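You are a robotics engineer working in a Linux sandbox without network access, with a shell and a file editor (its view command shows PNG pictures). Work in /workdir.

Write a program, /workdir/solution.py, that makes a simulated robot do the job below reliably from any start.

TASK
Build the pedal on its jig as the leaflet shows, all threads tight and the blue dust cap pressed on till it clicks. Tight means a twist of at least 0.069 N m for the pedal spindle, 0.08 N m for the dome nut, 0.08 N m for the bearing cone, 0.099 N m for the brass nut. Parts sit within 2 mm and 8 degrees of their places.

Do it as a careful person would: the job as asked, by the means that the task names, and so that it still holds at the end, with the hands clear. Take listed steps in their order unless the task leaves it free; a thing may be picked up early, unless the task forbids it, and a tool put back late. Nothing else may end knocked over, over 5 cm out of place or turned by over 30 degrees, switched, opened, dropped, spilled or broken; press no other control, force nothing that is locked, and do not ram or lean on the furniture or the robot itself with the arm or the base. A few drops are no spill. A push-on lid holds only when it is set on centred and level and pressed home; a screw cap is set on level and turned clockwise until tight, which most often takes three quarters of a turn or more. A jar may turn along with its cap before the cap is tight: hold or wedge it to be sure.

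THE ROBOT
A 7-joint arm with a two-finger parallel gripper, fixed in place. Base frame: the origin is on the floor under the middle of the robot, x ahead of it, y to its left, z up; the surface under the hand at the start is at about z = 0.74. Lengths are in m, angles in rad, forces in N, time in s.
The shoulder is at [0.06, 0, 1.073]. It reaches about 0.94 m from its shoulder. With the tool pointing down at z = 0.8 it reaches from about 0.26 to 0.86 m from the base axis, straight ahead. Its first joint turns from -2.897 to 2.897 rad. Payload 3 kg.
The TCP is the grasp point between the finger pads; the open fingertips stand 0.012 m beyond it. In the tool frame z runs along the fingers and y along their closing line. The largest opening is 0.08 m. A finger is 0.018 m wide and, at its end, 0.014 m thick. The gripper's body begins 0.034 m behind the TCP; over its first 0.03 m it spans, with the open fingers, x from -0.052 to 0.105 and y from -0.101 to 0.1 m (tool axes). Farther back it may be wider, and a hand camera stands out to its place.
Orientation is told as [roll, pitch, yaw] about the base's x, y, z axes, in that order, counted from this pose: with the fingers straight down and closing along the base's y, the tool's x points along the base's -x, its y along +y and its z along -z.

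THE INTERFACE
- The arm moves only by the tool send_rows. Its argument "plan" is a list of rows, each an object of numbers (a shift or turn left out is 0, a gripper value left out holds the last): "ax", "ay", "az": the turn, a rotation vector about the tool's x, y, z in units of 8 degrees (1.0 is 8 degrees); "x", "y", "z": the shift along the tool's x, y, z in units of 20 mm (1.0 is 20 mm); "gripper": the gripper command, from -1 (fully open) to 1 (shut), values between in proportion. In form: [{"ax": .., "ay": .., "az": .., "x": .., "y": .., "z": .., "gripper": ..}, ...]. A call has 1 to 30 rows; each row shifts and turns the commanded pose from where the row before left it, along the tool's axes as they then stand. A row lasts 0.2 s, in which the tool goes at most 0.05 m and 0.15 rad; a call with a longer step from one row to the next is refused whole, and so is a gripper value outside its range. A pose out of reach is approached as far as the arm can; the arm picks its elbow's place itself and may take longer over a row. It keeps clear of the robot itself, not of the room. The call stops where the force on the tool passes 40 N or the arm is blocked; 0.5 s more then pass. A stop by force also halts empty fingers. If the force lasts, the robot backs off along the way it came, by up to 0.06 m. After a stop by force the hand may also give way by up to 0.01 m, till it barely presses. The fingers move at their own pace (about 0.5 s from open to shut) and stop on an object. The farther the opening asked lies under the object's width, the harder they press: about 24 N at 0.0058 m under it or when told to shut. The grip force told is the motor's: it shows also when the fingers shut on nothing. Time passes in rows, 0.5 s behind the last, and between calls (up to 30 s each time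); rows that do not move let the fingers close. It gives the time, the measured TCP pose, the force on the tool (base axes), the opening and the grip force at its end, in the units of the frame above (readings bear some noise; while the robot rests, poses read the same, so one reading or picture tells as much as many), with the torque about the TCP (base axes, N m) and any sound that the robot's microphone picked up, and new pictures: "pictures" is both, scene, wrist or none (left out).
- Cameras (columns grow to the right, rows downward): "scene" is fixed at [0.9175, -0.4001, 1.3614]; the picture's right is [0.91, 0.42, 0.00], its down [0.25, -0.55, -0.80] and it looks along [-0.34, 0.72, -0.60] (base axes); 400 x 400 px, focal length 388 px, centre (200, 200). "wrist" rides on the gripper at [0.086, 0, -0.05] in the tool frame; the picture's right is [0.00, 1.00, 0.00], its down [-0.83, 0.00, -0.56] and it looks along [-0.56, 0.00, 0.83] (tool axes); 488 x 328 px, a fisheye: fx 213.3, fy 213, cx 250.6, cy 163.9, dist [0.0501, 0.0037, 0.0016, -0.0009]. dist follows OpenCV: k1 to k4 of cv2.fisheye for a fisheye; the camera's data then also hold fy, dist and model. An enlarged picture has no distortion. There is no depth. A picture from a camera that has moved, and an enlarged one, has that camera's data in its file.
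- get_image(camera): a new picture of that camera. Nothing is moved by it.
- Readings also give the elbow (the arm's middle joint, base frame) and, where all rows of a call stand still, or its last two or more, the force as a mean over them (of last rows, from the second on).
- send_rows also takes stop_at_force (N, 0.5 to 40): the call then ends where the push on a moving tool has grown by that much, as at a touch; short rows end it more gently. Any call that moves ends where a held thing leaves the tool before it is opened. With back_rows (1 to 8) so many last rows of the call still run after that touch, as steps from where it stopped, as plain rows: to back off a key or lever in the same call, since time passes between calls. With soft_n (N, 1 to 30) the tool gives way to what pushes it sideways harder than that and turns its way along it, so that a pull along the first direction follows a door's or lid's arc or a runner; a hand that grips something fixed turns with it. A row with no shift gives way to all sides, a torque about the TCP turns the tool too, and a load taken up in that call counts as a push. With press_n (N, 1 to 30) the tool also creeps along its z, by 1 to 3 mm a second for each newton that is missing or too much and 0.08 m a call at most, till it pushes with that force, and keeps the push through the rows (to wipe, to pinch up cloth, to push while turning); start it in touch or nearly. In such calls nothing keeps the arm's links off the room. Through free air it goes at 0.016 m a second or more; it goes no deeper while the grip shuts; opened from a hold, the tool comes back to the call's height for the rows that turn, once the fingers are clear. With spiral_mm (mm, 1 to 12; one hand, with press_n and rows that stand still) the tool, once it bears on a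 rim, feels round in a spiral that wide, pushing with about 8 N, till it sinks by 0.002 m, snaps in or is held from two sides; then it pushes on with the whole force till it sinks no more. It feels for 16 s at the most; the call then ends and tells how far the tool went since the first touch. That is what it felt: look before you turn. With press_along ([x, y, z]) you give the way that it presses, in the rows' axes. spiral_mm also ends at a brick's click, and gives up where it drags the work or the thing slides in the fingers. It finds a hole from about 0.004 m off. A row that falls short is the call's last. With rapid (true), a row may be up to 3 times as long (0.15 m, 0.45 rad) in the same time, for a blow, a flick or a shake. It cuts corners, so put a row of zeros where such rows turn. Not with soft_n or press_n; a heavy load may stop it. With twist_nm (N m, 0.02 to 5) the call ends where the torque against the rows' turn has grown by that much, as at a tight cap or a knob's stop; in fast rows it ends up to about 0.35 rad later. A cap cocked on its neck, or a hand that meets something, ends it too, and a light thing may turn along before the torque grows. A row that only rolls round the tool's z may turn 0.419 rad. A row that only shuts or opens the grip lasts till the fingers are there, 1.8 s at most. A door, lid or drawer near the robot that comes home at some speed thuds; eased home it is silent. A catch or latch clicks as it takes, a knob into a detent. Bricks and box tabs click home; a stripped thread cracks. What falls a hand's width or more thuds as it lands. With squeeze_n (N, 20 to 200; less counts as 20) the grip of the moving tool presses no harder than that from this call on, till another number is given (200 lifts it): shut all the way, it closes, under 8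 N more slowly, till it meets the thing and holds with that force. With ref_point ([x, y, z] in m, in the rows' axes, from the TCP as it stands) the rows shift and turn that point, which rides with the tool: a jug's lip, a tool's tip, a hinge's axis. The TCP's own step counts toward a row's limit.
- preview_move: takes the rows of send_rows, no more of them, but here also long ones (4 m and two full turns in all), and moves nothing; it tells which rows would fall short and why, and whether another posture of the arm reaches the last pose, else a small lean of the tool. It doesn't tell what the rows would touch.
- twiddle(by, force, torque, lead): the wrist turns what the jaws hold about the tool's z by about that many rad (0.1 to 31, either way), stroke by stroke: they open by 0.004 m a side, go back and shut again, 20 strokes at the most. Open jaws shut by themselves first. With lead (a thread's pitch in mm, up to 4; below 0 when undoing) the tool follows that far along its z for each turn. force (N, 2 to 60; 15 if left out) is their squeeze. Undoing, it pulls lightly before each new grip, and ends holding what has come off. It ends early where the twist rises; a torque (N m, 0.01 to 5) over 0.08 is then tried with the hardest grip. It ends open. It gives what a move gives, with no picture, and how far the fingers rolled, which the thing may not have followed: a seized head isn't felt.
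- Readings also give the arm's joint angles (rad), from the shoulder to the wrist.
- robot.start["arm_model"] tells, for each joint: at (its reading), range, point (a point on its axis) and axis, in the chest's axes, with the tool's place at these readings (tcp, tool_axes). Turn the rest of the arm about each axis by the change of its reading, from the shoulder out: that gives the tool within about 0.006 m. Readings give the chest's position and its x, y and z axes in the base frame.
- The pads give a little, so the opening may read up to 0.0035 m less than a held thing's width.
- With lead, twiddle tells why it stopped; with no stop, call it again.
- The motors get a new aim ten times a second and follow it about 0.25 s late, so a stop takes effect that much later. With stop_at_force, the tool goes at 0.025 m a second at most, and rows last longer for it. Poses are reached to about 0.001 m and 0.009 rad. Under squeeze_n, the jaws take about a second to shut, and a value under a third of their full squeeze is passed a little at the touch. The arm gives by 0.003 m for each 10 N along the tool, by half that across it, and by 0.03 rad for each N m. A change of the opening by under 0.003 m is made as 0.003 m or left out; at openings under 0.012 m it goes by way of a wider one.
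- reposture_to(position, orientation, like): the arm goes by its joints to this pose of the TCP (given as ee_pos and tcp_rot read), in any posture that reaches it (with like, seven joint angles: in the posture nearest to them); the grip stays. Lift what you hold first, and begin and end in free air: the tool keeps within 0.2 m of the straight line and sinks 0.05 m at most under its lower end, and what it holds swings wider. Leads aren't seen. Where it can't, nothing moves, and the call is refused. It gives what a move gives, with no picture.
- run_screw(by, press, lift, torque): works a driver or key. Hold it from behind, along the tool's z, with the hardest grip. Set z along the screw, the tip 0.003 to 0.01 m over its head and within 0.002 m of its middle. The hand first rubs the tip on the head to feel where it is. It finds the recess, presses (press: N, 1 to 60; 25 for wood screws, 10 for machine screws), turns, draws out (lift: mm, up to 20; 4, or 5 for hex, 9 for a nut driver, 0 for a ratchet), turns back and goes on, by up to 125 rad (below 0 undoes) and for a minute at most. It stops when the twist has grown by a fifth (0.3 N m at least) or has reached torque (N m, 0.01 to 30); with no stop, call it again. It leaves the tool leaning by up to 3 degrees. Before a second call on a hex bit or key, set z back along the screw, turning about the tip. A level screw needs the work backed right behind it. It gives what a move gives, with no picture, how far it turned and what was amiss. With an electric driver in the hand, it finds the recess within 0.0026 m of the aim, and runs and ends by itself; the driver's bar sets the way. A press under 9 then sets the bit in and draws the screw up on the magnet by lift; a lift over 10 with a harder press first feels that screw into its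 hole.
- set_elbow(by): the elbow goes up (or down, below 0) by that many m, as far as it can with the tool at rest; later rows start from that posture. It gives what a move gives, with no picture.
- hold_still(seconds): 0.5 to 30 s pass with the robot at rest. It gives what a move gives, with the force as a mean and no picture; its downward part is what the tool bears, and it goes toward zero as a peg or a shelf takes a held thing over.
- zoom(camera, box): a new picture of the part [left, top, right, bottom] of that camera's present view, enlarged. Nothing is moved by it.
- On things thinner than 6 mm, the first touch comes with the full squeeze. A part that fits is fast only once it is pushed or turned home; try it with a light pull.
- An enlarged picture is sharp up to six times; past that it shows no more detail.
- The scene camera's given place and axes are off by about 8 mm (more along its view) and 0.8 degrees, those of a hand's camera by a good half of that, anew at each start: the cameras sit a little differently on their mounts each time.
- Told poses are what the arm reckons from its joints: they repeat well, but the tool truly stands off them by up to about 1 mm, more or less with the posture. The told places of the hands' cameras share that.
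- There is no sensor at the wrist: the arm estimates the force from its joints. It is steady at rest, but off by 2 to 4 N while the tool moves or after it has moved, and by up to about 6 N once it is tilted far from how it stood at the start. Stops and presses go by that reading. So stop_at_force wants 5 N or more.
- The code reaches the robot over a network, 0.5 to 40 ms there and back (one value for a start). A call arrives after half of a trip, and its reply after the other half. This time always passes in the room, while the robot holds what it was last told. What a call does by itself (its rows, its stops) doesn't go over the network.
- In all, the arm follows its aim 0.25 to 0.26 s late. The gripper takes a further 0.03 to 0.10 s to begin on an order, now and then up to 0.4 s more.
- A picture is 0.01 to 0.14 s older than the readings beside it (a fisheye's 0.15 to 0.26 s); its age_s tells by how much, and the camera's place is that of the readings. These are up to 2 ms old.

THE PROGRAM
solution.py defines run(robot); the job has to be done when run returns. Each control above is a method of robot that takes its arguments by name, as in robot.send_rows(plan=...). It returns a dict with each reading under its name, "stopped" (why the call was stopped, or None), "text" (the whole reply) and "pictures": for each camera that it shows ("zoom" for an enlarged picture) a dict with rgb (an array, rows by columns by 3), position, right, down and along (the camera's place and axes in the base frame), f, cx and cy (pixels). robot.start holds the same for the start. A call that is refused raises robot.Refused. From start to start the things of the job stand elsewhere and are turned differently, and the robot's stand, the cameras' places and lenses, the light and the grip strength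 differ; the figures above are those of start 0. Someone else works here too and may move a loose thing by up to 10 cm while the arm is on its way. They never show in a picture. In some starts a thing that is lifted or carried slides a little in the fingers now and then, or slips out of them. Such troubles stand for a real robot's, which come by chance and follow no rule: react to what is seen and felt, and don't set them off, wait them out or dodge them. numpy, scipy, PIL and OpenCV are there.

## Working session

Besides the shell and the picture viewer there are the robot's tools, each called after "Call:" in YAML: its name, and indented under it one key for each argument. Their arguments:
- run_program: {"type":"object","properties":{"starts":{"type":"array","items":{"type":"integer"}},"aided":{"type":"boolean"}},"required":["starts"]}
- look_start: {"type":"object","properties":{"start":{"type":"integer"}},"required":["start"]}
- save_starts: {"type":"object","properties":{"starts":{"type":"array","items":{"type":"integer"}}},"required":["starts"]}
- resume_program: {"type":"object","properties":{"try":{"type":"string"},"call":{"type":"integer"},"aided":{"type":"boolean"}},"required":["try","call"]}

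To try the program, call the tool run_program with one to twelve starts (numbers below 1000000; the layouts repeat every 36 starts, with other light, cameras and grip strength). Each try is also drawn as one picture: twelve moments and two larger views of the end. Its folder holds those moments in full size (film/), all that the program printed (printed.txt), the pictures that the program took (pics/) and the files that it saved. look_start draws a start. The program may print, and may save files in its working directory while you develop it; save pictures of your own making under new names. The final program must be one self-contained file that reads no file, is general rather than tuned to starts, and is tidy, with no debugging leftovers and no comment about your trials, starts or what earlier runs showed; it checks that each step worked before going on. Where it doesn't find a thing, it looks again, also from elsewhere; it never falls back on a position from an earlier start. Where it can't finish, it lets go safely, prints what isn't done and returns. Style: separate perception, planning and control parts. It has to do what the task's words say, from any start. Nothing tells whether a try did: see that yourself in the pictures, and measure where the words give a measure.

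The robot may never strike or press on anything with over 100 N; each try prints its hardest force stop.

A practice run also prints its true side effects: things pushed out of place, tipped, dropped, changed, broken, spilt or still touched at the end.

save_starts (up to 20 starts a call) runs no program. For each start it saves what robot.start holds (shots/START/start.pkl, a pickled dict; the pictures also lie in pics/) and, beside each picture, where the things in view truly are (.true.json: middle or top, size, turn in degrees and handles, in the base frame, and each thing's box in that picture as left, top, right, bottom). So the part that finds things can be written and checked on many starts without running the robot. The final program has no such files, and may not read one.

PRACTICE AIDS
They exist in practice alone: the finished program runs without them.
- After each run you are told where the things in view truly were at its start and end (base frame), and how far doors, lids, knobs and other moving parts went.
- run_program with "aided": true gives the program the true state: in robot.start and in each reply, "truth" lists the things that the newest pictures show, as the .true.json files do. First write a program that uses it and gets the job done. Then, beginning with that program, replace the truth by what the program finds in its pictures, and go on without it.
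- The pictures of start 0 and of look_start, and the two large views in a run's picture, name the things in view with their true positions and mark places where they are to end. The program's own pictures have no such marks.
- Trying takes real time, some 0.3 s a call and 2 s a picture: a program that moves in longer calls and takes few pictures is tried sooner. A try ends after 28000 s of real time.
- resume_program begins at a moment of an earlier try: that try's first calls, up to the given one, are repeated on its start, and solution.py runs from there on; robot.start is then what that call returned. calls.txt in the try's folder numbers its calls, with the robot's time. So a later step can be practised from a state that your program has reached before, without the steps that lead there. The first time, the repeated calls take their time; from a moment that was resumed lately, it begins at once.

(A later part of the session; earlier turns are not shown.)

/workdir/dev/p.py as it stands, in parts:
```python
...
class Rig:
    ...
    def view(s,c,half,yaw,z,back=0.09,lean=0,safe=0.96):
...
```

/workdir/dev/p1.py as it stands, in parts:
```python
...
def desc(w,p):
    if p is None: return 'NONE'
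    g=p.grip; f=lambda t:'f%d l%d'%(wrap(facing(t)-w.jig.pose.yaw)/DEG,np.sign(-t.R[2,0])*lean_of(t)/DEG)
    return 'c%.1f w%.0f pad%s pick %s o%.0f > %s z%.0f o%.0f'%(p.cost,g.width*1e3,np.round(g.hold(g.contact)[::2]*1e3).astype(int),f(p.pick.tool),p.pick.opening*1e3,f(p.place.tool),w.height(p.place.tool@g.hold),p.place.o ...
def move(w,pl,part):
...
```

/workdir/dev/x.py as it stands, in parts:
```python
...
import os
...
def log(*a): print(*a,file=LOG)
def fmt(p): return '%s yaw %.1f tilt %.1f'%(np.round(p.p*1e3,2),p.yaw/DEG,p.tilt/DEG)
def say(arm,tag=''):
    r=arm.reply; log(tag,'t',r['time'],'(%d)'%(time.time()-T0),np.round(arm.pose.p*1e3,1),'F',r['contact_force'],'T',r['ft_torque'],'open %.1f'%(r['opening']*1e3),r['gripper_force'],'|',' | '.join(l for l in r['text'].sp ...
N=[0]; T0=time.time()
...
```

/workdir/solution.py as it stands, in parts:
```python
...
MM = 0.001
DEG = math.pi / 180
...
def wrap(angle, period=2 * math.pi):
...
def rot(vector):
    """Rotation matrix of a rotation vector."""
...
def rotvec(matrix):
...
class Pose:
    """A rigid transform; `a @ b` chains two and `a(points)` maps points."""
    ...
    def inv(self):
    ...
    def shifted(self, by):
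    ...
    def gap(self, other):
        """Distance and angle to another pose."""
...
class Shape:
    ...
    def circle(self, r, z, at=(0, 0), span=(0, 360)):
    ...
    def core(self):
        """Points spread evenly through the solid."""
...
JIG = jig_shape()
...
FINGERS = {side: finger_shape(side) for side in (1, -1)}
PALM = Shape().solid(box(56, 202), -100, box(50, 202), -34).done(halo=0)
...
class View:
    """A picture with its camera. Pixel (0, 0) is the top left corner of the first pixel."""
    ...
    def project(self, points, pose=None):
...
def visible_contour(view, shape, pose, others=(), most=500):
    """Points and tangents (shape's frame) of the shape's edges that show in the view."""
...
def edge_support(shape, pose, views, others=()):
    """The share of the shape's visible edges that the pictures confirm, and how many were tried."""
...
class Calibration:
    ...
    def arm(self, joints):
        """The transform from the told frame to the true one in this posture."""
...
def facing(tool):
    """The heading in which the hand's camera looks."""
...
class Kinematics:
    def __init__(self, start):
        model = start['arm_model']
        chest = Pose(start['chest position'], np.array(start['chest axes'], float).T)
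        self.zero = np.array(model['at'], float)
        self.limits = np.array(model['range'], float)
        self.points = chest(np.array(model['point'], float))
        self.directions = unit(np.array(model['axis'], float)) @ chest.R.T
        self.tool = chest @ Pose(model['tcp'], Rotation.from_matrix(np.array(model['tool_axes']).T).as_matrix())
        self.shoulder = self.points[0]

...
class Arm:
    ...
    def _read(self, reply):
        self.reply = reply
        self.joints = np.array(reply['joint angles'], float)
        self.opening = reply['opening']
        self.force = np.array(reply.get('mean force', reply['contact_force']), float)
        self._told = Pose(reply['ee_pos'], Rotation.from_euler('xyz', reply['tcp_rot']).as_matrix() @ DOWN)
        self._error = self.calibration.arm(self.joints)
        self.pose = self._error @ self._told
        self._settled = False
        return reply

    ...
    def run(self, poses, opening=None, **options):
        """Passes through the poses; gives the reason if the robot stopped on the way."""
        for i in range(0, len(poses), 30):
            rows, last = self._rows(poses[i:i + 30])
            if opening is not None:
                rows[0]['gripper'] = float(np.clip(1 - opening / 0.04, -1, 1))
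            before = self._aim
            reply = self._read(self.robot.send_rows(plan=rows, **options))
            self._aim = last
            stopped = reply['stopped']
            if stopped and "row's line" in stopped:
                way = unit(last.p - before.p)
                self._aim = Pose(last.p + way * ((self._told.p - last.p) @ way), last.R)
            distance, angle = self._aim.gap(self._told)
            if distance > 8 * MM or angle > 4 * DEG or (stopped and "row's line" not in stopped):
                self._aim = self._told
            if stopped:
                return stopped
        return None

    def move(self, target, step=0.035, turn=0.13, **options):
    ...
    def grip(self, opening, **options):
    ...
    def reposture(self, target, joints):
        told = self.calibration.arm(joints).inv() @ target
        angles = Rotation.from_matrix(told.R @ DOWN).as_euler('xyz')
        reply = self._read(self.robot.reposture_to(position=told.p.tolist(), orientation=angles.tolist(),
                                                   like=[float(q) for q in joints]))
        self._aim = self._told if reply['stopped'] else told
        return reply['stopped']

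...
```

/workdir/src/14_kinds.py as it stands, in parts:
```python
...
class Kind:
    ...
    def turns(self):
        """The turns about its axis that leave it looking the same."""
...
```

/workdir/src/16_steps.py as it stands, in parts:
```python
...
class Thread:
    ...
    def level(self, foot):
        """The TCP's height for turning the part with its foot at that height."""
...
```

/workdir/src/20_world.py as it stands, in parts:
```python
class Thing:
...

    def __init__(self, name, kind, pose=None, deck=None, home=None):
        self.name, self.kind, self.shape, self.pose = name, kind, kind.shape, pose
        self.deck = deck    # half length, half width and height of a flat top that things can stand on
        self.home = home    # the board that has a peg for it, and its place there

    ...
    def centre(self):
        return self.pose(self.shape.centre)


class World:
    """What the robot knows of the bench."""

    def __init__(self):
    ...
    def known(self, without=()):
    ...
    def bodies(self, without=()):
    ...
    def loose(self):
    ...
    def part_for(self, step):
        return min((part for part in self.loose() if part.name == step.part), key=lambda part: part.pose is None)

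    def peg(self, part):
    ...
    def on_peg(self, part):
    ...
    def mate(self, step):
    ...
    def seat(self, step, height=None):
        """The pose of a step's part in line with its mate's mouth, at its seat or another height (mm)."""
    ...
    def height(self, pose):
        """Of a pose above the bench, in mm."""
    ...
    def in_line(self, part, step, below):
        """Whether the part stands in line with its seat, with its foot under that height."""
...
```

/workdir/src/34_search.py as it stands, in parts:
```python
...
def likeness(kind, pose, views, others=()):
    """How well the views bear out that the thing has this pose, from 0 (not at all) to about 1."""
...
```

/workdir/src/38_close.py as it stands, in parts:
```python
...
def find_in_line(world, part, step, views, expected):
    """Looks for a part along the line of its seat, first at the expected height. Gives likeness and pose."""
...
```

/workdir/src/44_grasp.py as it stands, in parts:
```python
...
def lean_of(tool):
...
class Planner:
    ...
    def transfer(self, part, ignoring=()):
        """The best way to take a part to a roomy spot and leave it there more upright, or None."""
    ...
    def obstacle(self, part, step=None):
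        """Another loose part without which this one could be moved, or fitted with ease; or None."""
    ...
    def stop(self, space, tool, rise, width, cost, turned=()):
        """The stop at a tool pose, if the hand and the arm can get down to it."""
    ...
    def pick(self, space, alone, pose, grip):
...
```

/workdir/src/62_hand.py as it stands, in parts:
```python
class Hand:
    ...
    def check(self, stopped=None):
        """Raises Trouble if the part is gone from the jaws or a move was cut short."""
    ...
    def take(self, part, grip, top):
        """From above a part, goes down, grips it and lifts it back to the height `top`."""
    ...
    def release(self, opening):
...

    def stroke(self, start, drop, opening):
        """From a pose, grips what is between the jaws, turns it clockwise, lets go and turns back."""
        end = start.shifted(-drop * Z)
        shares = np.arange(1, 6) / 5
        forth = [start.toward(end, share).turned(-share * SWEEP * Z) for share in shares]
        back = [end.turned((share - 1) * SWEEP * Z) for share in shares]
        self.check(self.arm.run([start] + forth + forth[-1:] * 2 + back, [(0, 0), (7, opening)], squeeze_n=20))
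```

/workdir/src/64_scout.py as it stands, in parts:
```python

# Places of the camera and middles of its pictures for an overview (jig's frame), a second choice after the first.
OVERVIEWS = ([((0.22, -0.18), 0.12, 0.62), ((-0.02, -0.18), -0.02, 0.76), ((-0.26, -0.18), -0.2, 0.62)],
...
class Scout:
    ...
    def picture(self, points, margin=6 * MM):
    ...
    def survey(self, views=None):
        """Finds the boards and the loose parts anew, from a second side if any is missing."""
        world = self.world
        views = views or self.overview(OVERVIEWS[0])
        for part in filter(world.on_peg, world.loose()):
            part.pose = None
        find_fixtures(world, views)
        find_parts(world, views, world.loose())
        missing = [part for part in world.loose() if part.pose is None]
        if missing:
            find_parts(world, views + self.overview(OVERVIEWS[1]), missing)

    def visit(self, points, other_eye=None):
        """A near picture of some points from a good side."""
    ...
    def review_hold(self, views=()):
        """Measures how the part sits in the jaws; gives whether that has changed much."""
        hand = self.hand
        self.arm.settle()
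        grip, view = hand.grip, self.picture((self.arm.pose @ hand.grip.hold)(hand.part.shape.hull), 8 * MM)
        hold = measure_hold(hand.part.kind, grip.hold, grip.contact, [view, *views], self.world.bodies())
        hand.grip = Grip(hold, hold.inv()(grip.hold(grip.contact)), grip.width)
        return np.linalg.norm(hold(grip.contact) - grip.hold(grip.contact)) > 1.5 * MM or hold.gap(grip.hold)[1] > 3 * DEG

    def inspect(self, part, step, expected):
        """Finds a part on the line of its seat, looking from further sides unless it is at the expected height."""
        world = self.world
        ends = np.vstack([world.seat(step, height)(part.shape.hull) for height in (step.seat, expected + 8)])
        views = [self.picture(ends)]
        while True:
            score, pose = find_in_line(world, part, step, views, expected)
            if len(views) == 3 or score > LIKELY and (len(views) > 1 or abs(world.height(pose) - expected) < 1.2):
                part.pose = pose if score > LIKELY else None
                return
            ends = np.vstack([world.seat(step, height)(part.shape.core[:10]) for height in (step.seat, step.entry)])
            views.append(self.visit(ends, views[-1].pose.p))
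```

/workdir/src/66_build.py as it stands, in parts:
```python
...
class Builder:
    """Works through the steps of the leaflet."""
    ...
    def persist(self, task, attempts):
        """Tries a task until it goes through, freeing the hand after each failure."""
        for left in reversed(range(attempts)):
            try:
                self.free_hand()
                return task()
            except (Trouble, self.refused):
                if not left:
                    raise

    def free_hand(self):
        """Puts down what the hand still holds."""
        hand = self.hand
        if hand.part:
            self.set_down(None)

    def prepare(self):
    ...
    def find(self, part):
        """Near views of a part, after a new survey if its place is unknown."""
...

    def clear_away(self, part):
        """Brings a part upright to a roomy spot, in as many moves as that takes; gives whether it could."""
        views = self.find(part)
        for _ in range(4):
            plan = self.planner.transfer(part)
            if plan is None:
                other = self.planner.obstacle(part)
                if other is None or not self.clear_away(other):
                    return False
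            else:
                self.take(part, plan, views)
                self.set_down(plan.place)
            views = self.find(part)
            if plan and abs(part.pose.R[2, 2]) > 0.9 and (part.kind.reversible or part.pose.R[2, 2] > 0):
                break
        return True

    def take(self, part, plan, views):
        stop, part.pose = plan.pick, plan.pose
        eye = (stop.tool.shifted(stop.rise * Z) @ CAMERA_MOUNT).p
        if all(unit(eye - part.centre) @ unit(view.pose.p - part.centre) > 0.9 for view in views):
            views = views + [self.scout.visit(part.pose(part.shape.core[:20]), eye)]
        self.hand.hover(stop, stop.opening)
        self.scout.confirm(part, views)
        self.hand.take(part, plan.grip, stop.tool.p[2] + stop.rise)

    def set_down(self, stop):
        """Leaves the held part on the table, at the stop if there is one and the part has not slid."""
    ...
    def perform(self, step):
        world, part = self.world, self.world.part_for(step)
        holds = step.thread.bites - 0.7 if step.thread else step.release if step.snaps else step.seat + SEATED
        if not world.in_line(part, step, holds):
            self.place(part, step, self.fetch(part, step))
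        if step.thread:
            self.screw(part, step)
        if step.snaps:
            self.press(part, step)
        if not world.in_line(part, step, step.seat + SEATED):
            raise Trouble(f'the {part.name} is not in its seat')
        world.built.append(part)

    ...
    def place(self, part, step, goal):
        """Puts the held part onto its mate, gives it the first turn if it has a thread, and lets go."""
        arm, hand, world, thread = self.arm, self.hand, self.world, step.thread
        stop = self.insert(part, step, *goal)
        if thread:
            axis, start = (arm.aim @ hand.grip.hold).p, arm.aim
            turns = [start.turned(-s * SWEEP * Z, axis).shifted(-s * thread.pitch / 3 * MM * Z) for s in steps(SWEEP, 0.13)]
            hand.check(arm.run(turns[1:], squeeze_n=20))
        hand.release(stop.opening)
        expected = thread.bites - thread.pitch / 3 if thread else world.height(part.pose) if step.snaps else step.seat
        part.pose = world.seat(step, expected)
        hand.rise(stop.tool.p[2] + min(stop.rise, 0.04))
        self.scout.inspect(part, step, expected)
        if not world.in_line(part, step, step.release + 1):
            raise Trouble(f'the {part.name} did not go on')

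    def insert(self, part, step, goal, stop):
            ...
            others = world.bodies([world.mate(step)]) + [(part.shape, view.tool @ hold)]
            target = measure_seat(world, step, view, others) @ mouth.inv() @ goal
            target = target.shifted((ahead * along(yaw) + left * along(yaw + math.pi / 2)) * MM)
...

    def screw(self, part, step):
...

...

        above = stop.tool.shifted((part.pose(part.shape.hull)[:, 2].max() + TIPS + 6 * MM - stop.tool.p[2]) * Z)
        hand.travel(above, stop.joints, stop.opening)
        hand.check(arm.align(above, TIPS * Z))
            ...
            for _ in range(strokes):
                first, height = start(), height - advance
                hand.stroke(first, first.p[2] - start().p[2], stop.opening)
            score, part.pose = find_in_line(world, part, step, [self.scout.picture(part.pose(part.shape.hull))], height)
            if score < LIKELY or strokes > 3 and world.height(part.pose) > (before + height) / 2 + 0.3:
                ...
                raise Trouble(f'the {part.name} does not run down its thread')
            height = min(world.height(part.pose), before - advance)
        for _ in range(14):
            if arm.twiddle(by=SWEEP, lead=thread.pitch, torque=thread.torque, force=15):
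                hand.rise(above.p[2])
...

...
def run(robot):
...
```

```bash
cd /workdir; df -h /workdir | tail -1; du -sh runs; python3 - <<'E'
s=open('src/62_hand.py').read()
a=s.index("    def stroke(self")
s=s[:a]+'''    def stroke(self, drop, opening):
        """Grips what is between the jaws, turns it clockwise while sinking a little, lets go and turns back."""
        start, shares = self.arm.aim, np.arange(1, 6) / 5
        forth = [start @ Pose(share * drop * Z, rot(share * SWEEP * Z)) for share in shares]
        back = [start @ Pose(drop * Z, rot((1 - share) * SWEEP * Z)) for share in shares]
        self.check(self.arm.run([start] + forth + forth[-1:] * 2 + back, [(0, 0), (7, opening)], squeeze_n=20))
'''
open('src/62_hand.py','w').write(s)

s=open('src/66_build.py').read()
s=s.replace('''        for left in reversed(range(attempts)):
            try:
                self.free_hand()
                return task()
            except (Trouble, self.refused):
                if not left:
                    raise
''','''        for attempt in range(attempts):
            try:
                if attempt:
                    self.free_hand()
                return task()
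            except (Trouble, self.refused):
                if attempt == attempts - 1:
                    raise
''')
s=s.replace('''        """Puts down what the hand still holds."""
        hand = self.hand
        if hand.part:
            self.set_down(None)
''','''        """Puts down what the hand carries, or lets go of what it was turning."""
        if self.hand.part:
            self.set_down(None)
        else:
            self.arm.grip(min(self.arm.opening + 4 * MM, 0.08))
''')
a=s.index("    def clear_away(self, part):"); b=s.index("    def take(self, part, plan, views):")
s=s[:a]+'''    def clear_away(self, part):
        """Brings a part to a roomy spot and turns it as upright as can be; gives whether it could be moved."""
        moves = 0
        for _ in range(6):
            views = self.find(part)
            if moves and part.uprightness(part.pose) > 0.9:
                break
            plan = self.planner.transfer(part)
            if plan is None:
                other = self.planner.obstacle(part)
                if other is None or not self.clear_away(other):
                    break
            elif moves and part.uprightness(plan.place.tool @ plan.grip.hold) < part.uprightness(part.pose) + 0.3:
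                break
            else:
                self.take(part, plan, views)
                self.set_down(plan.place)
                moves += 1
        return moves > 0

'''+s[b:]
s=s.replace('''        world, part = self.world, self.world.part_for(step)
        holds =''','''        world, part = self.world, self.world.part_for(step)
        if part.pose is None:
            self.scout.inspect(part, step, step.seat)
        holds =''')
s=s.replace('''        if thread:
            axis, start''','''        stopped = None
        if thread:
            axis, start''').replace("            hand.check(arm.run(turns[1:], squeeze_n=20))\n        hand.release(stop.opening)\n","            stopped = arm.run(turns[1:], squeeze_n=20)\n        hand.release(stop.opening)\n")
s=s.replace("        if not world.in_line(part, step, step.release + 1):","        if stopped or not world.in_line(part, step, step.release + 1):")
s=s.replace('''        above = stop.tool.shifted((part.pose(part.shape.hull)[:, 2].max() + TIPS + 6 * MM - stop.tool.p[2]) * Z)
''','''        above = Pose(part.pose(part.shape.high[2] * Z) + (TIPS + 6 * MM) * Z, stop.tool.R)
''')
s=s.replace('''                first, height = start(), height - advance
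                hand.stroke(first, first.p[2] - start().p[2], stop.opening)
''','''                hand.stroke((thread.level(height) - thread.level(height - advance)) * MM, stop.opening)
                height -= advance
''').replace('''            height = min(world.height(part.pose), before - advance)
''','''            height = min(world.height(part.pose), before - advance)
            hand.check(arm.move(start()))
''')
open('src/66_build.py','w').write(s)

s=open('src/20_world.py').read()
s=s.replace('''        return self.pose(self.shape.centre)
''','''        return self.pose(self.shape.centre)

    def uprightness(self, pose):
        """1 if it is the right way up in that pose, 0 if it lies and -1 if it is upside down."""
        return abs(pose.R[2, 2]) if self.kind.reversible else pose.R[2, 2]
''')
s=s.replace('''        return min((part for part in self.loose() if part.name == step.part), key=lambda part: part.pose is None)
''','''        return next(part for part in self.loose() if part.name == step.part)
''')
open('src/20_world.py','w').write(s)

s=open('src/64_scout.py').read()
a=s.index("        views = [self.picture(ends)]")
s=s[:a]+'''        line = np.vstack([world.seat(step, height)(part.shape.core[:10]) for height in (step.seat, step.entry)])
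        views = [self.picture(ends) if part.pose else self.visit(line)]
        while True:
            score, pose = find_in_line(world, part, step, views, expected)
            if len(views) == 3 or score > LIKELY and (len(views) > 1 or abs(world.height(pose) - expected) < 1.2):
                part.pose = pose if score > LIKELY else None
                return
            views.append(self.visit(line, views[-1].pose.p))
'''
open('src/64_scout.py','w').write(s)
E
cat > dev/trace.py <<'E'
# dev tracing by monkeypatch: log.txt, overlays o*.jpg, cases.pkl, state snapshots
def jf(w,p): 
    if p is None: return 'None'
    q=w.jig.pose.inv()@p if w.jig.pose else p
    return '(%.1f %.1f %.1f y%.1f t%.1f)'%(*(q.p*1e3),q.yaw/DEG,q.tilt/DEG)
ST={'calls':0,'t':0,'b':None}
def tlog(*a): log('%4d %3d'%(ST['t'],ST['calls']),*a)
def jpg(ims,tag):
    N[0]+=1; ims=[cv2.resize(i,(int(400*i.shape[1]/i.shape[0]),400),interpolation=cv2.INTER_AREA) for i in ims]
    cv2.imwrite('o%03d_%s.jpg'%(N[0],tag.replace(' ','_')),np.hstack(ims)[...,::-1],[1,85]); return N[0]
def ov(view,shape,pose,others=()):
    im=view.rgb.copy(); P,_=visible_contour(view,shape,pose,others)
    for u,v in view.project(pose(P)): cv2.circle(im,(int(round((u-.5)*16)),int(round((v-.5)*16))),10,(0,255,0),-1,cv2.LINE_AA,4)
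    return im
def pk(x):
    if isinstance(x,Pose): return ('P',x.p,x.R)
    if isinstance(x,View): return ('V',{k:pk(v) for k,v in x.__dict__.items() if k not in('tone','colours','busy','hand','rgb')},cv2.imencode('.jpg',x.rgb,[1,97])[1])
    if isinstance(x,list): return [pk(v) for v in x]
    return x
def wstate(w): return dict(level=w.level,table=w.table,poses=[pk(t.pose) for t in [w.jig,w.leaflet]+w.boards+w.parts],built=[w.parts.index(p) for p in w.built],cal=ST['b'].arm.calibration.values)
def case(kind,n,**kw):
    with open('cases.pkl','ab') as f: pickle.dump(dict(kind=kind,n=n,world=wstate(ST['b'].world),**{k:pk(v) for k,v in kw.items()}),f)
def wrapf(owner,name):
    def deco(f):
        old=owner[name] if isinstance(owner,dict) else getattr(owner,name)
        new=lambda *a,**k:f(old,*a,**k)
        if isinstance(owner,dict): owner[name]=new
        else: setattr(owner,name,new)
    return deco
G=globals()
STD=('time','ee_pos','tcp_rot','contact_force','ft_torque','opening','gripper_force','joint angles','elbow','chest position','chest axes',"joints allow a turn about the tool's z of",'stops so far','mean force')
class Spy:
    def __init__(s,r): s.r=r; s.start=r.start; s.Refused=r.Refused
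    def __getattr__(s,n):
        def f(**k):
            ST['calls']+=1
            try: r=getattr(s.r,n)(**k)
            except s.Refused as e: tlog('REFUSED',n,e); raise
            ST['t']=r.get('time',ST['t'])
            if n in('send_rows','twiddle','reposture_to'):
                x=[l[:110] for l in r['text'].split('\n') if l.split(':')[0] not in STD and l and not l.startswith('mean force') and not l.startswith('rows')]
                if r['stopped'] or n!='send_rows' or any('heard' in l for l in x): tlog('  *',n,'z%.1f'%((r['ee_pos'][2]-0.74)*1e3),'F',r['contact_force'],'o%.1f'%(r['opening']*1e3),' | '.join(x)[:230])
            return r
        return f
@wrapf(Trouble,'__init__')
def _(old,s,*a): old(s,*a); tlog('TROUBLE',*a)
@wrapf(G,'examine')
def _(old,w,part,views):
    p0=part.pose; t=time.process_time(); r=old(w,part,views); n=jpg([ov(v,part.shape,r[1],w.bodies([part])) for v in views],'look_'+part.name)
    case('examine',n,part=w.parts.index(part),views=views,out=r[1])
    tlog(' look #%d'%n,part.name,'s%.2f'%r[0],'flat' if r[2] else 'FREE',jf(w,r[1]),'moved %.1f'%(np.linalg.norm(r[1](part.shape.centre)-part.centre)*1e3),'%.1fs'%(time.process_time()-t)); return r
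@wrapf(Scout,'confirm')
def _(old,s,part,views):
    p0=part.pose; oldp=G['polish']; got=[]
    G['polish']=lambda *a:got.append((a[3],oldp(*a))) or got[-1][1]
    try: return old(s,part,views)
    finally:
        G['polish']=oldp; w=s.world
        if got:
            vs,r=got[0]; n=jpg([ov(vs[-1],part.shape,r[1],w.bodies([part]))],'conf_'+part.name); case('confirm',n,part=w.parts.index(part),views=vs,before=p0,out=r[1])
            tlog(' conf #%d'%n,'s%.2f'%r[0],'alone %.2f/%d'%likeness(part.kind,r[1],vs[-1:],w.bodies([part])),'flat' if r[2] else 'FREE',jf(w,r[1]),'d',np.round((r[1](part.shape.centre)-p0(part.shape.centre))*1e3,1))
@wrapf(G,'measure_hold')
def _(old,kind,hold,contact,views,others):
    h=old(kind,hold,contact,views,others); T=views[0].tool; w=ST['b'].world; n=jpg([ov(v,kind.shape,T@h,others) for v in views],'hold_'+ST['b'].hand.part.name)
    case('hold',n,part=w.parts.index(ST['b'].hand.part),views=views,hold=hold,contact=contact,out=h)
    tlog(' hold #%d'%n,'s%.2f'%edge_support(kind.shape,T@h,views,others)[0],'d',np.round((h(contact)-hold(contact))*1e3,2),np.round(rotvec(h.R@hold.R.T)/DEG,1),'o%.1f'%(views[0].opening*1e3)); return h
@wrapf(G,'measure_seat')
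def _(old,w,step,view,others):
    r=old(w,step,view,others); s=w.seat(step,step.entry); m=w.mate(step); p=r@s.inv()@m.pose; n=jpg([ov(view,m.shape,p,others)],'seat_'+step.part)
    tlog(' seat #%d'%n,'s%.2f'%edge_support(m.shape,p,[view],others)[0],jf(w,r),'was',jf(w,s)); return r
@wrapf(G,'find_in_line')
def _(old,w,part,step,views,expected):
    t=time.process_time(); r=old(w,part,step,views,expected); n=jpg([ov(v,part.shape,r[1],w.bodies([part])) for v in views],'line_'+part.name)
    case('line',n,part=w.parts.index(part),step=STEPS.index(step),views=views,expected=expected,out=r[1])
    tlog(' line #%d'%n,part.name,'s%.2f'%r[0],jf(w,r[1]),'exp %.1f'%expected,'%.1fs'%(time.process_time()-t)); return r
def pdesc(w,p):
    if p is None: return 'NONE'
    g=p.grip; f=lambda t:'f%d l%d'%(wrap(facing(t)-w.jig.pose.yaw)/DEG,np.sign(-t.R[2,0])*round(lean_of(t)/DEG))
    return 'c%.1f w%.0f pad%s pick %s o%.0f > %s z%.0f o%.0f'%(p.cost,g.width*1e3,np.round(g.hold(g.contact)[::2]*1e3).astype(int),f(p.pick.tool),p.pick.opening*1e3,f(p.place.tool),w.height(p.place.tool@g.hold),p.place.opening*1e3)
for _n in('fitting','transfer'):
    @wrapf(Planner,_n)
    def _(old,s,part,*a,_n=_n,**k):
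        t=time.process_time(); r=old(s,part,*a,**k)
        if s is ST['b'].planner: tlog(' plan',_n,part.name,pdesc(s.world,r),'%.1fs'%(time.process_time()-t))
        return r
@wrapf(Planner,'awkward')
def _(old,s): r=old(s); tlog('awkward',[p.name for p in r]); return r
@wrapf(Arm,'align')
def _(old,s,T,pt):
    c=ST['calls']; r=old(s,T,pt); tlog(' align',ST['calls']-c,np.round((s.pose(pt)-T(pt))*1e3,1),'%.1fdeg'%(s.pose.gap(T)[1]/DEG)); return r
@wrapf(Hand,'take')
def _(old,s,part,grip,top):
    old(s,part,grip,top); tlog(' took o%.1f/%.1f'%(s.arm.opening*1e3,grip.width*1e3),'off',np.round((s.grip.hold(grip.contact)-grip.hold(grip.contact))*1e3,1))
@wrapf(Hand,'release')
def _(old,s,o): tlog(' release',jf(s.world,s.arm.pose@s.grip.hold)); old(s,o)
@wrapf(G,'find_parts')
def _(old,w,views,parts):
    t=time.process_time(); parts=list(parts); old(w,views,parts)
    ims=[]
    for v in views:
        im=v.rgb
        for th in w.known(): 
            v2=copy.copy(v); v2.rgb=im; im=ov(v2,th.shape,th.pose)
        ims.append(im)
    N[0]+=1; cv2.imwrite('o%03d_survey.jpg'%N[0],np.hstack([cv2.resize(i,(i.shape[1]*800//i.shape[0],800),interpolation=cv2.INTER_AREA) for i in ims])[...,::-1]); case('survey',N[0],views=views)
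    tlog('survey #%d'%N[0],'%.1fs'%(time.process_time()-t),'; '.join('%s %s'%(p.name,jf(w,p.pose)) for p in parts if not w.on_peg(p)))
@wrapf(Calibration,'solve')
def _(old,s,jig,a,b): r=old(s,jig,a,b); tlog('cal',len(a),'s%.2f'%edge_support(JIG.shape,r,a)[0],fmt(r),np.round(s.values*1e3,1)); return r
@wrapf(Builder,'perform')
def _(old,s,step):
    k=STEPS.index(step)
    if k>=LAST: raise SystemExit
    if not os.path.exists('s%d.pkl'%k): pickle.dump(dict(calls=ST['calls'],world=wstate(s.world),start={k:v for k,v in ST['start'].items() if k in('arm_model','pictures')}),open('s%d.pkl'%k,'wb'))
    tlog('== STEP',k,step.part,'real %d cpu %d'%(time.time()-T0,time.process_time())); return old(s,step)
@wrapf(Builder,'__init__')
def _(old,s,r): ST['b']=s; old(s,r)
def unpk(x):
    if isinstance(x,tuple) and len(x)==3 and isinstance(x[0],str) and x[0]=='P': return Pose(x[1],x[2])
    if isinstance(x,tuple) and len(x)==3 and isinstance(x[0],str) and x[0]=='V':
        v=View.__new__(View); v.__dict__.update({k:unpk(y) for k,y in x[1].items()}); v.rgb=cv2.imdecode(x[2],1)
        back=v.pose.inv()@v.tool; v.hand=[(PALM,back)]+[(FINGERS[s],back@Pose(s*v.opening/2*Y)) for s in FINGERS]; return v
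    if isinstance(x,list): return [unpk(y) for y in x]
    return x
def restore(w,d):
    w.level,w.table=d['level'],d['table']
    for t,p in zip([w.jig,w.leaflet]+w.boards+w.parts,d['poses']): t.pose=unpk(p)
    w.built=[w.parts[i] for i in d['built']]; return w
LAST=99; RESUME=None
@wrapf(G,'run')
def _(old,robot):
    if RESUME:
        d=pickle.load(open(RESUME,'rb')); ST['calls']=d['calls']
        for k,v in d['start'].items(): robot.start[k]=v
        def build(s):
            restore(s.world,d['world']); s.arm.calibration.values=d['world']['cal']; s.arm._read(robot.start)
            for step in STEPS[len(s.world.built):]: s.persist(functools.partial(s.perform,step),8)
        Builder.build=build
    ST['start']=robot.start
    try: old(Spy(robot))
    except SystemExit: pass
    except Exception:
        import traceback; log(traceback.format_exc()); print('CRASH')
    tlog('END real %d cpu %d'%(time.time()-T0,time.process_time()))
E
cat > dev/mk.sh <<'E'
#!/bin/bash
# usage: mk.sh 'python line' -> dev solution.py (src + tracing)
cd /workdir
( cat src/*.py; echo; echo "import os,pickle,time,json"; echo "np.set_printoptions(precision=3,suppress=True,linewidth=200)"; sed -n '4,6p' dev/x.py; echo 'N=[0]; T0=time.time(); cv2.setNumThreads(1)'; cat dev/trace.py; echo "$1" ) > solution.py
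python3 -m py_compile solution.py && python3 -m pyflakes solution.py 2>/dev/null | head
E
sed -n '4,6p' dev/x.py; dev/mk.sh 'LAST=3'; ls runs | tail -3
```

```text
/dev/vda        252G  2.5G   79G   3% /
727M	runs
LOG=open('log.txt','a',buffering=1)
def log(*a): print(*a,file=LOG)
def fmt(p): return '%s yaw %.1f tilt %.1f'%(np.round(p.p*1e3,2),p.yaw/DEG,p.tilt/DEG)
023_start7
023_start8
023_start9
```

```bash
cd /workdir; sed -i "s/tlog('END real %d cpu %d'%(time.time()-T0,time.process_time()))/import resource; tlog('END real %d cpu %d rss %d'%(time.time()-T0,time.process_time(),resource.getrusage(0).ru_maxrss\/1000))/" dev/trace.py; dev/mk.sh 'LAST=2'
```

```text
(no output)
```

Call:
run_program:
  starts: [53]

```text
start 53: the program ran to its end; ended at 299 s after 171 calls; force stops 0; side effects: none; picture: runs/024_start53/film.png
truly, at the start (base frame, m): red seal ring middle [0.272, 0.425, 0.766], turned -49.0 degrees; ball cage middle [0.312, 0.38, 0.764], turned -49.0 degrees; ball cage middle [0.352, 0.335, 0.764], turned -49.0 degrees; rod plate middle [0.535, 0.25, 0.783], turned 57.0 degrees; pedal barrel middle [0.471, 0.467, 0.785], turned -49.0 degrees; rubber block middle [0.468, 0.342, 0.775], turned -144.0 degrees; amber reflector middle [0.67, 0.257, 0.779], turned -45.0 degrees; rubber block middle [0.622, 0.046, 0.775], turned -105.0 degrees; amber reflector middle [0.711, 0.216, 0.779], turned -45.0 degrees; cup plate middle [0.351, 0.415, 0.767], turned -49.0 degrees; cone washer middle [0.668, 0.173, 0.763], turned -45.0 degrees; pedal spindle middle [0.414, 0.53, 0.816], turned -49.0 degrees; dome nut middle [0.817, 0.24, 0.756], turned -150.0 degrees; dome nut middle [0.689, 0.337, 0.746], turned -163.0 degrees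; bearing cone middle [0.627, 0.214, 0.766], turned -45.0 degrees; brass nut middle [0.709, 0.132, 0.763], turned -45.0 degrees
truly, at the end (base frame, m): red seal ring middle [0.576, 0.35, 0.798], turned -18.0 degrees; ball cage middle [0.312, 0.38, 0.764], turned -49.0 degrees; ball cage middle [0.352, 0.335, 0.764], turned -49.0 degrees; rod plate middle [0.535, 0.25, 0.783], turned 57.0 degrees; pedal barrel middle [0.471, 0.467, 0.785], turned -49.0 degrees; rubber block middle [0.468, 0.342, 0.775], turned -144.0 degrees; amber reflector middle [0.67, 0.257, 0.779], turned -45.0 degrees; rubber block middle [0.622, 0.046, 0.775], turned -105.0 degrees; amber reflector middle [0.711, 0.216, 0.779], turned -45.0 degrees; cup plate middle [0.351, 0.415, 0.767], turned -49.0 degrees; cone washer middle [0.668, 0.173, 0.763], turned -45.0 degrees; pedal spindle middle [0.576, 0.35, 0.838], turned 37.0 degrees; dome nut middle [0.817, 0.24, 0.756], turned -150.0 degrees; bearing cone middle [0.627, 0.214, 0.766], turned -45.0 degrees; brass nut middle [0.709, 0.132, 0.763], turned -45.0 degrees; blue dust cap middle [0.659, 0.378, 0.754], turned -74.0 degrees
```

```bash
cd /workdir && ls && wc -l src/*.py
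```

```text
__pycache__
data
dev
m.png
m2.png
pics
runs
shots
solution.py
src
start0
   108 src/00_geometry.py
   163 src/10_shape.py
   136 src/12_models.py
    85 src/14_kinds.py
    53 src/16_steps.py
   113 src/20_world.py
   174 src/30_view.py
   234 src/32_fit.py
   147 src/34_search.py
   160 src/36_bench.py
    71 src/38_close.py
    97 src/40_kin.py
    86 src/42_space.py
   354 src/44_grasp.py
   116 src/60_arm.py
    77 src/62_hand.py
   153 src/64_scout.py
   248 src/66_build.py
  2575 total
```

```bash
cd /workdir && cat runs/024_start53/log.txt | cut -c1-220 | head -150; ls runs/024_start53
```

```text
  39  54 cal 6 s0.84 [576.68 350.12 740.03] yaw -45.1 tilt 0.0 [-0.1 -0.3  0.1  1.6  4.7 -8.3 -0.4 -0.3 -0.4 -0.  -0.5]
  39  54 survey #1 6.1s rod plate (40.2 -99.8 0.0 y102.4 t0.1); cap (38.0 79.5 -1.0 y45.1 t0.9); reflector (131.7 1.3 20.8 y-177.9 t0.5); block (-70.7 -78.9 -0.6 y-98.9 t0.2); block (245.5 -178.9 -1.3 y-61.6 t0.3); dome 
  39  54 awkward ['dome nut']
  62  57  look #2 dome nut s0.82 flat (88.9 70.8 0.6 y121.8 t0.3) moved 1.6 0.3s
  62  57  plan transfer dome nut c3.9 w13 pad[-4  8] pick f1 l0 o23 > f19 l-5 z1 o23 0.6s
  66  60  conf #3 s0.84 alone 0.83/189 flat (88.8 70.9 0.5 y1.8 t0.3) d [-0.   0.2 -0.1]
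  68  62  align 2 [-0.2  0.1 -0.1] 0.1deg
  72  66  took o11.7/12.7 off [ 0.1  0.  -0.3]
  79  69  hold #4 s0.95 d [-0.1  -0.03  0.22] [ 0.2  0.  -0.1] o11.7
  81  70  release (-340.9 0.7 0.7 y20.0 t5.4)
  89  75  look #5 dome nut s0.86 flat (-340.5 0.7 0.2 y80.0 t0.3) moved 0.4 0.3s
  89  75 awkward []
  89  75 == STEP 0 spindle real 179 cpu 36
 106  78  look #6 spindle s0.86 flat (-242.2 13.0 11.8 y-3.5 t0.1) moved 0.6 0.1s
 106  78  plan fitting spindle c1.1 w11 pad[0 4] pick f149 l0 o21 > f-125 l0 z41 o21 0.2s
 111  81  conf #7 s0.87 alone 0.86/312 flat (-242.5 13.0 11.9 y-120.0 t0.1) d [-0.   0.1  0.1]
 113  83  align 2 [ 0.3  0.4 -2. ] 0.2deg
 119  87  took o10.4/10.8 off [0.8 0.  0.1]
 124  91  hold #8 s0.77 d [ 0.39 -0.02 -0.04] [ 0.   0.4 -0. ] o10.4
 124  91  seat #9 s0.86 (-0.3 -0.2 46.3 y-0.0 t0.0) was (-0.0 0.0 46.3 y0.0 t0.0)
 126  93  align 2 [-0.3  0.3  1.2] 0.3deg
 128  94   * send_rows z141.7 F [0.2, 0.8, -2.0] o10.2 stopped in row 6: the force on the tool changed by as much as was asked; the commanded pose now lies on the ro
 132  95  release (0.3 0.3 41.9 y-144.7 t0.2)
 135  99  line #10 spindle s0.79 (-0.2 0.3 41.0 y-0.0 t0.1) exp 40.8 0.1s
 144 105  align 5 [0.2 0.2 0. ] 0.4deg
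 183 117  line #11 spindle s0.78 (-0.2 -0.2 37.8 y-0.0 t0.2) exp 37.4 0.1s
 208 126  line #12 spindle s0.76 (-0.1 -0.3 35.4 y-0.0 t0.2) exp 35.4 0.1s
 217 128   * twiddle z134.5 F [-0.6, 1.2, -2.1] o19.0 fingers rolled: 1.92 | strokes: 2
 227 130   * twiddle z134.5 F [1.2, -0.4, -1.1] o18.7 fingers rolled: 1.92 | strokes: 2
 238 132   * twiddle z134.2 F [0.5, 1.2, -1.7] o18.6 fingers rolled: 1.92 | strokes: 2
 256 134   * twiddle z134.0 F [0.1, -0.7, -2.3] o18.6 fingers rolled: 1.239 | strokes: 3 | stopped: the twist at the wrist rose to the torque asked for
 258 137  line #13 spindle s0.87 (-0.2 0.1 33.9 y0.0 t0.2) exp 34.4 0.1s
 258 137 == STEP 1 seal real 480 cpu 37
 263 140  look #14 seal s0.92 flat (-267.9 -161.9 24.2 y-3.6 t0.1) moved 0.9 0.1s
 263 140  plan fitting seal c3.7 w28 pad[0 4] pick f150 l0 o38 > f-180 l0 z128 o38 0.3s
 271 146  conf #15 s0.98 alone 0.90/208 flat (-267.9 -162.0 24.3 y-120.0 t0.1) d [-0.  -0.1  0.1]
 275 150  align 4 [ 0.4  0.2 -0.5] 0.2deg
 280 154  took o27.4/28.2 off [0.  0.  0.1]
 285 158  hold #16 s0.80 d [ 0.2  -0.02  2.6 ] [-0.1  0.2 -0. ] o27.4
 287 162  hold #17 s0.80 d [ 0.07  0.02 -0.07] [-0. -0.  0.] o27.4
 287 162  seat #18 s0.83 (0.1 -0.1 163.3 y0.0 t0.0) was (0.2 -0.1 163.3 y0.0 t0.0)
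 291 166  align 4 [-0.3 -0.2 -0.3] 0.4deg
 295 167  release (-0.6 -0.0 124.8 y-90.2 t0.2)
 298 171  line #19 seal s0.92 (0.3 0.0 55.9 y0.0 t0.1) exp 55.7 0.1s
 298 171 END real 565 cpu 39 rss 277
calls.txt
cases.pkl
film
film.png
log.txt
o001_survey.jpg
o002_look_dome_nut.jpg
o003_conf_dome_nut.jpg
o004_hold_dome_nut.jpg
o005_look_dome_nut.jpg
o006_look_spindle.jpg
o007_conf_spindle.jpg
o008_hold_spindle.jpg
o009_seat_spindle.jpg
o010_line_spindle.jpg
o011_line_spindle.jpg
o012_line_spindle.jpg
o013_line_spindle.jpg
o014_look_seal.jpg
o015_conf_seal.jpg
o016_hold_seal.jpg
o017_hold_seal.jpg
o018_seat_seal.jpg
o019_line_seal.jpg
pics
printed.txt
s0.pkl
s1.pkl
solution.py
```

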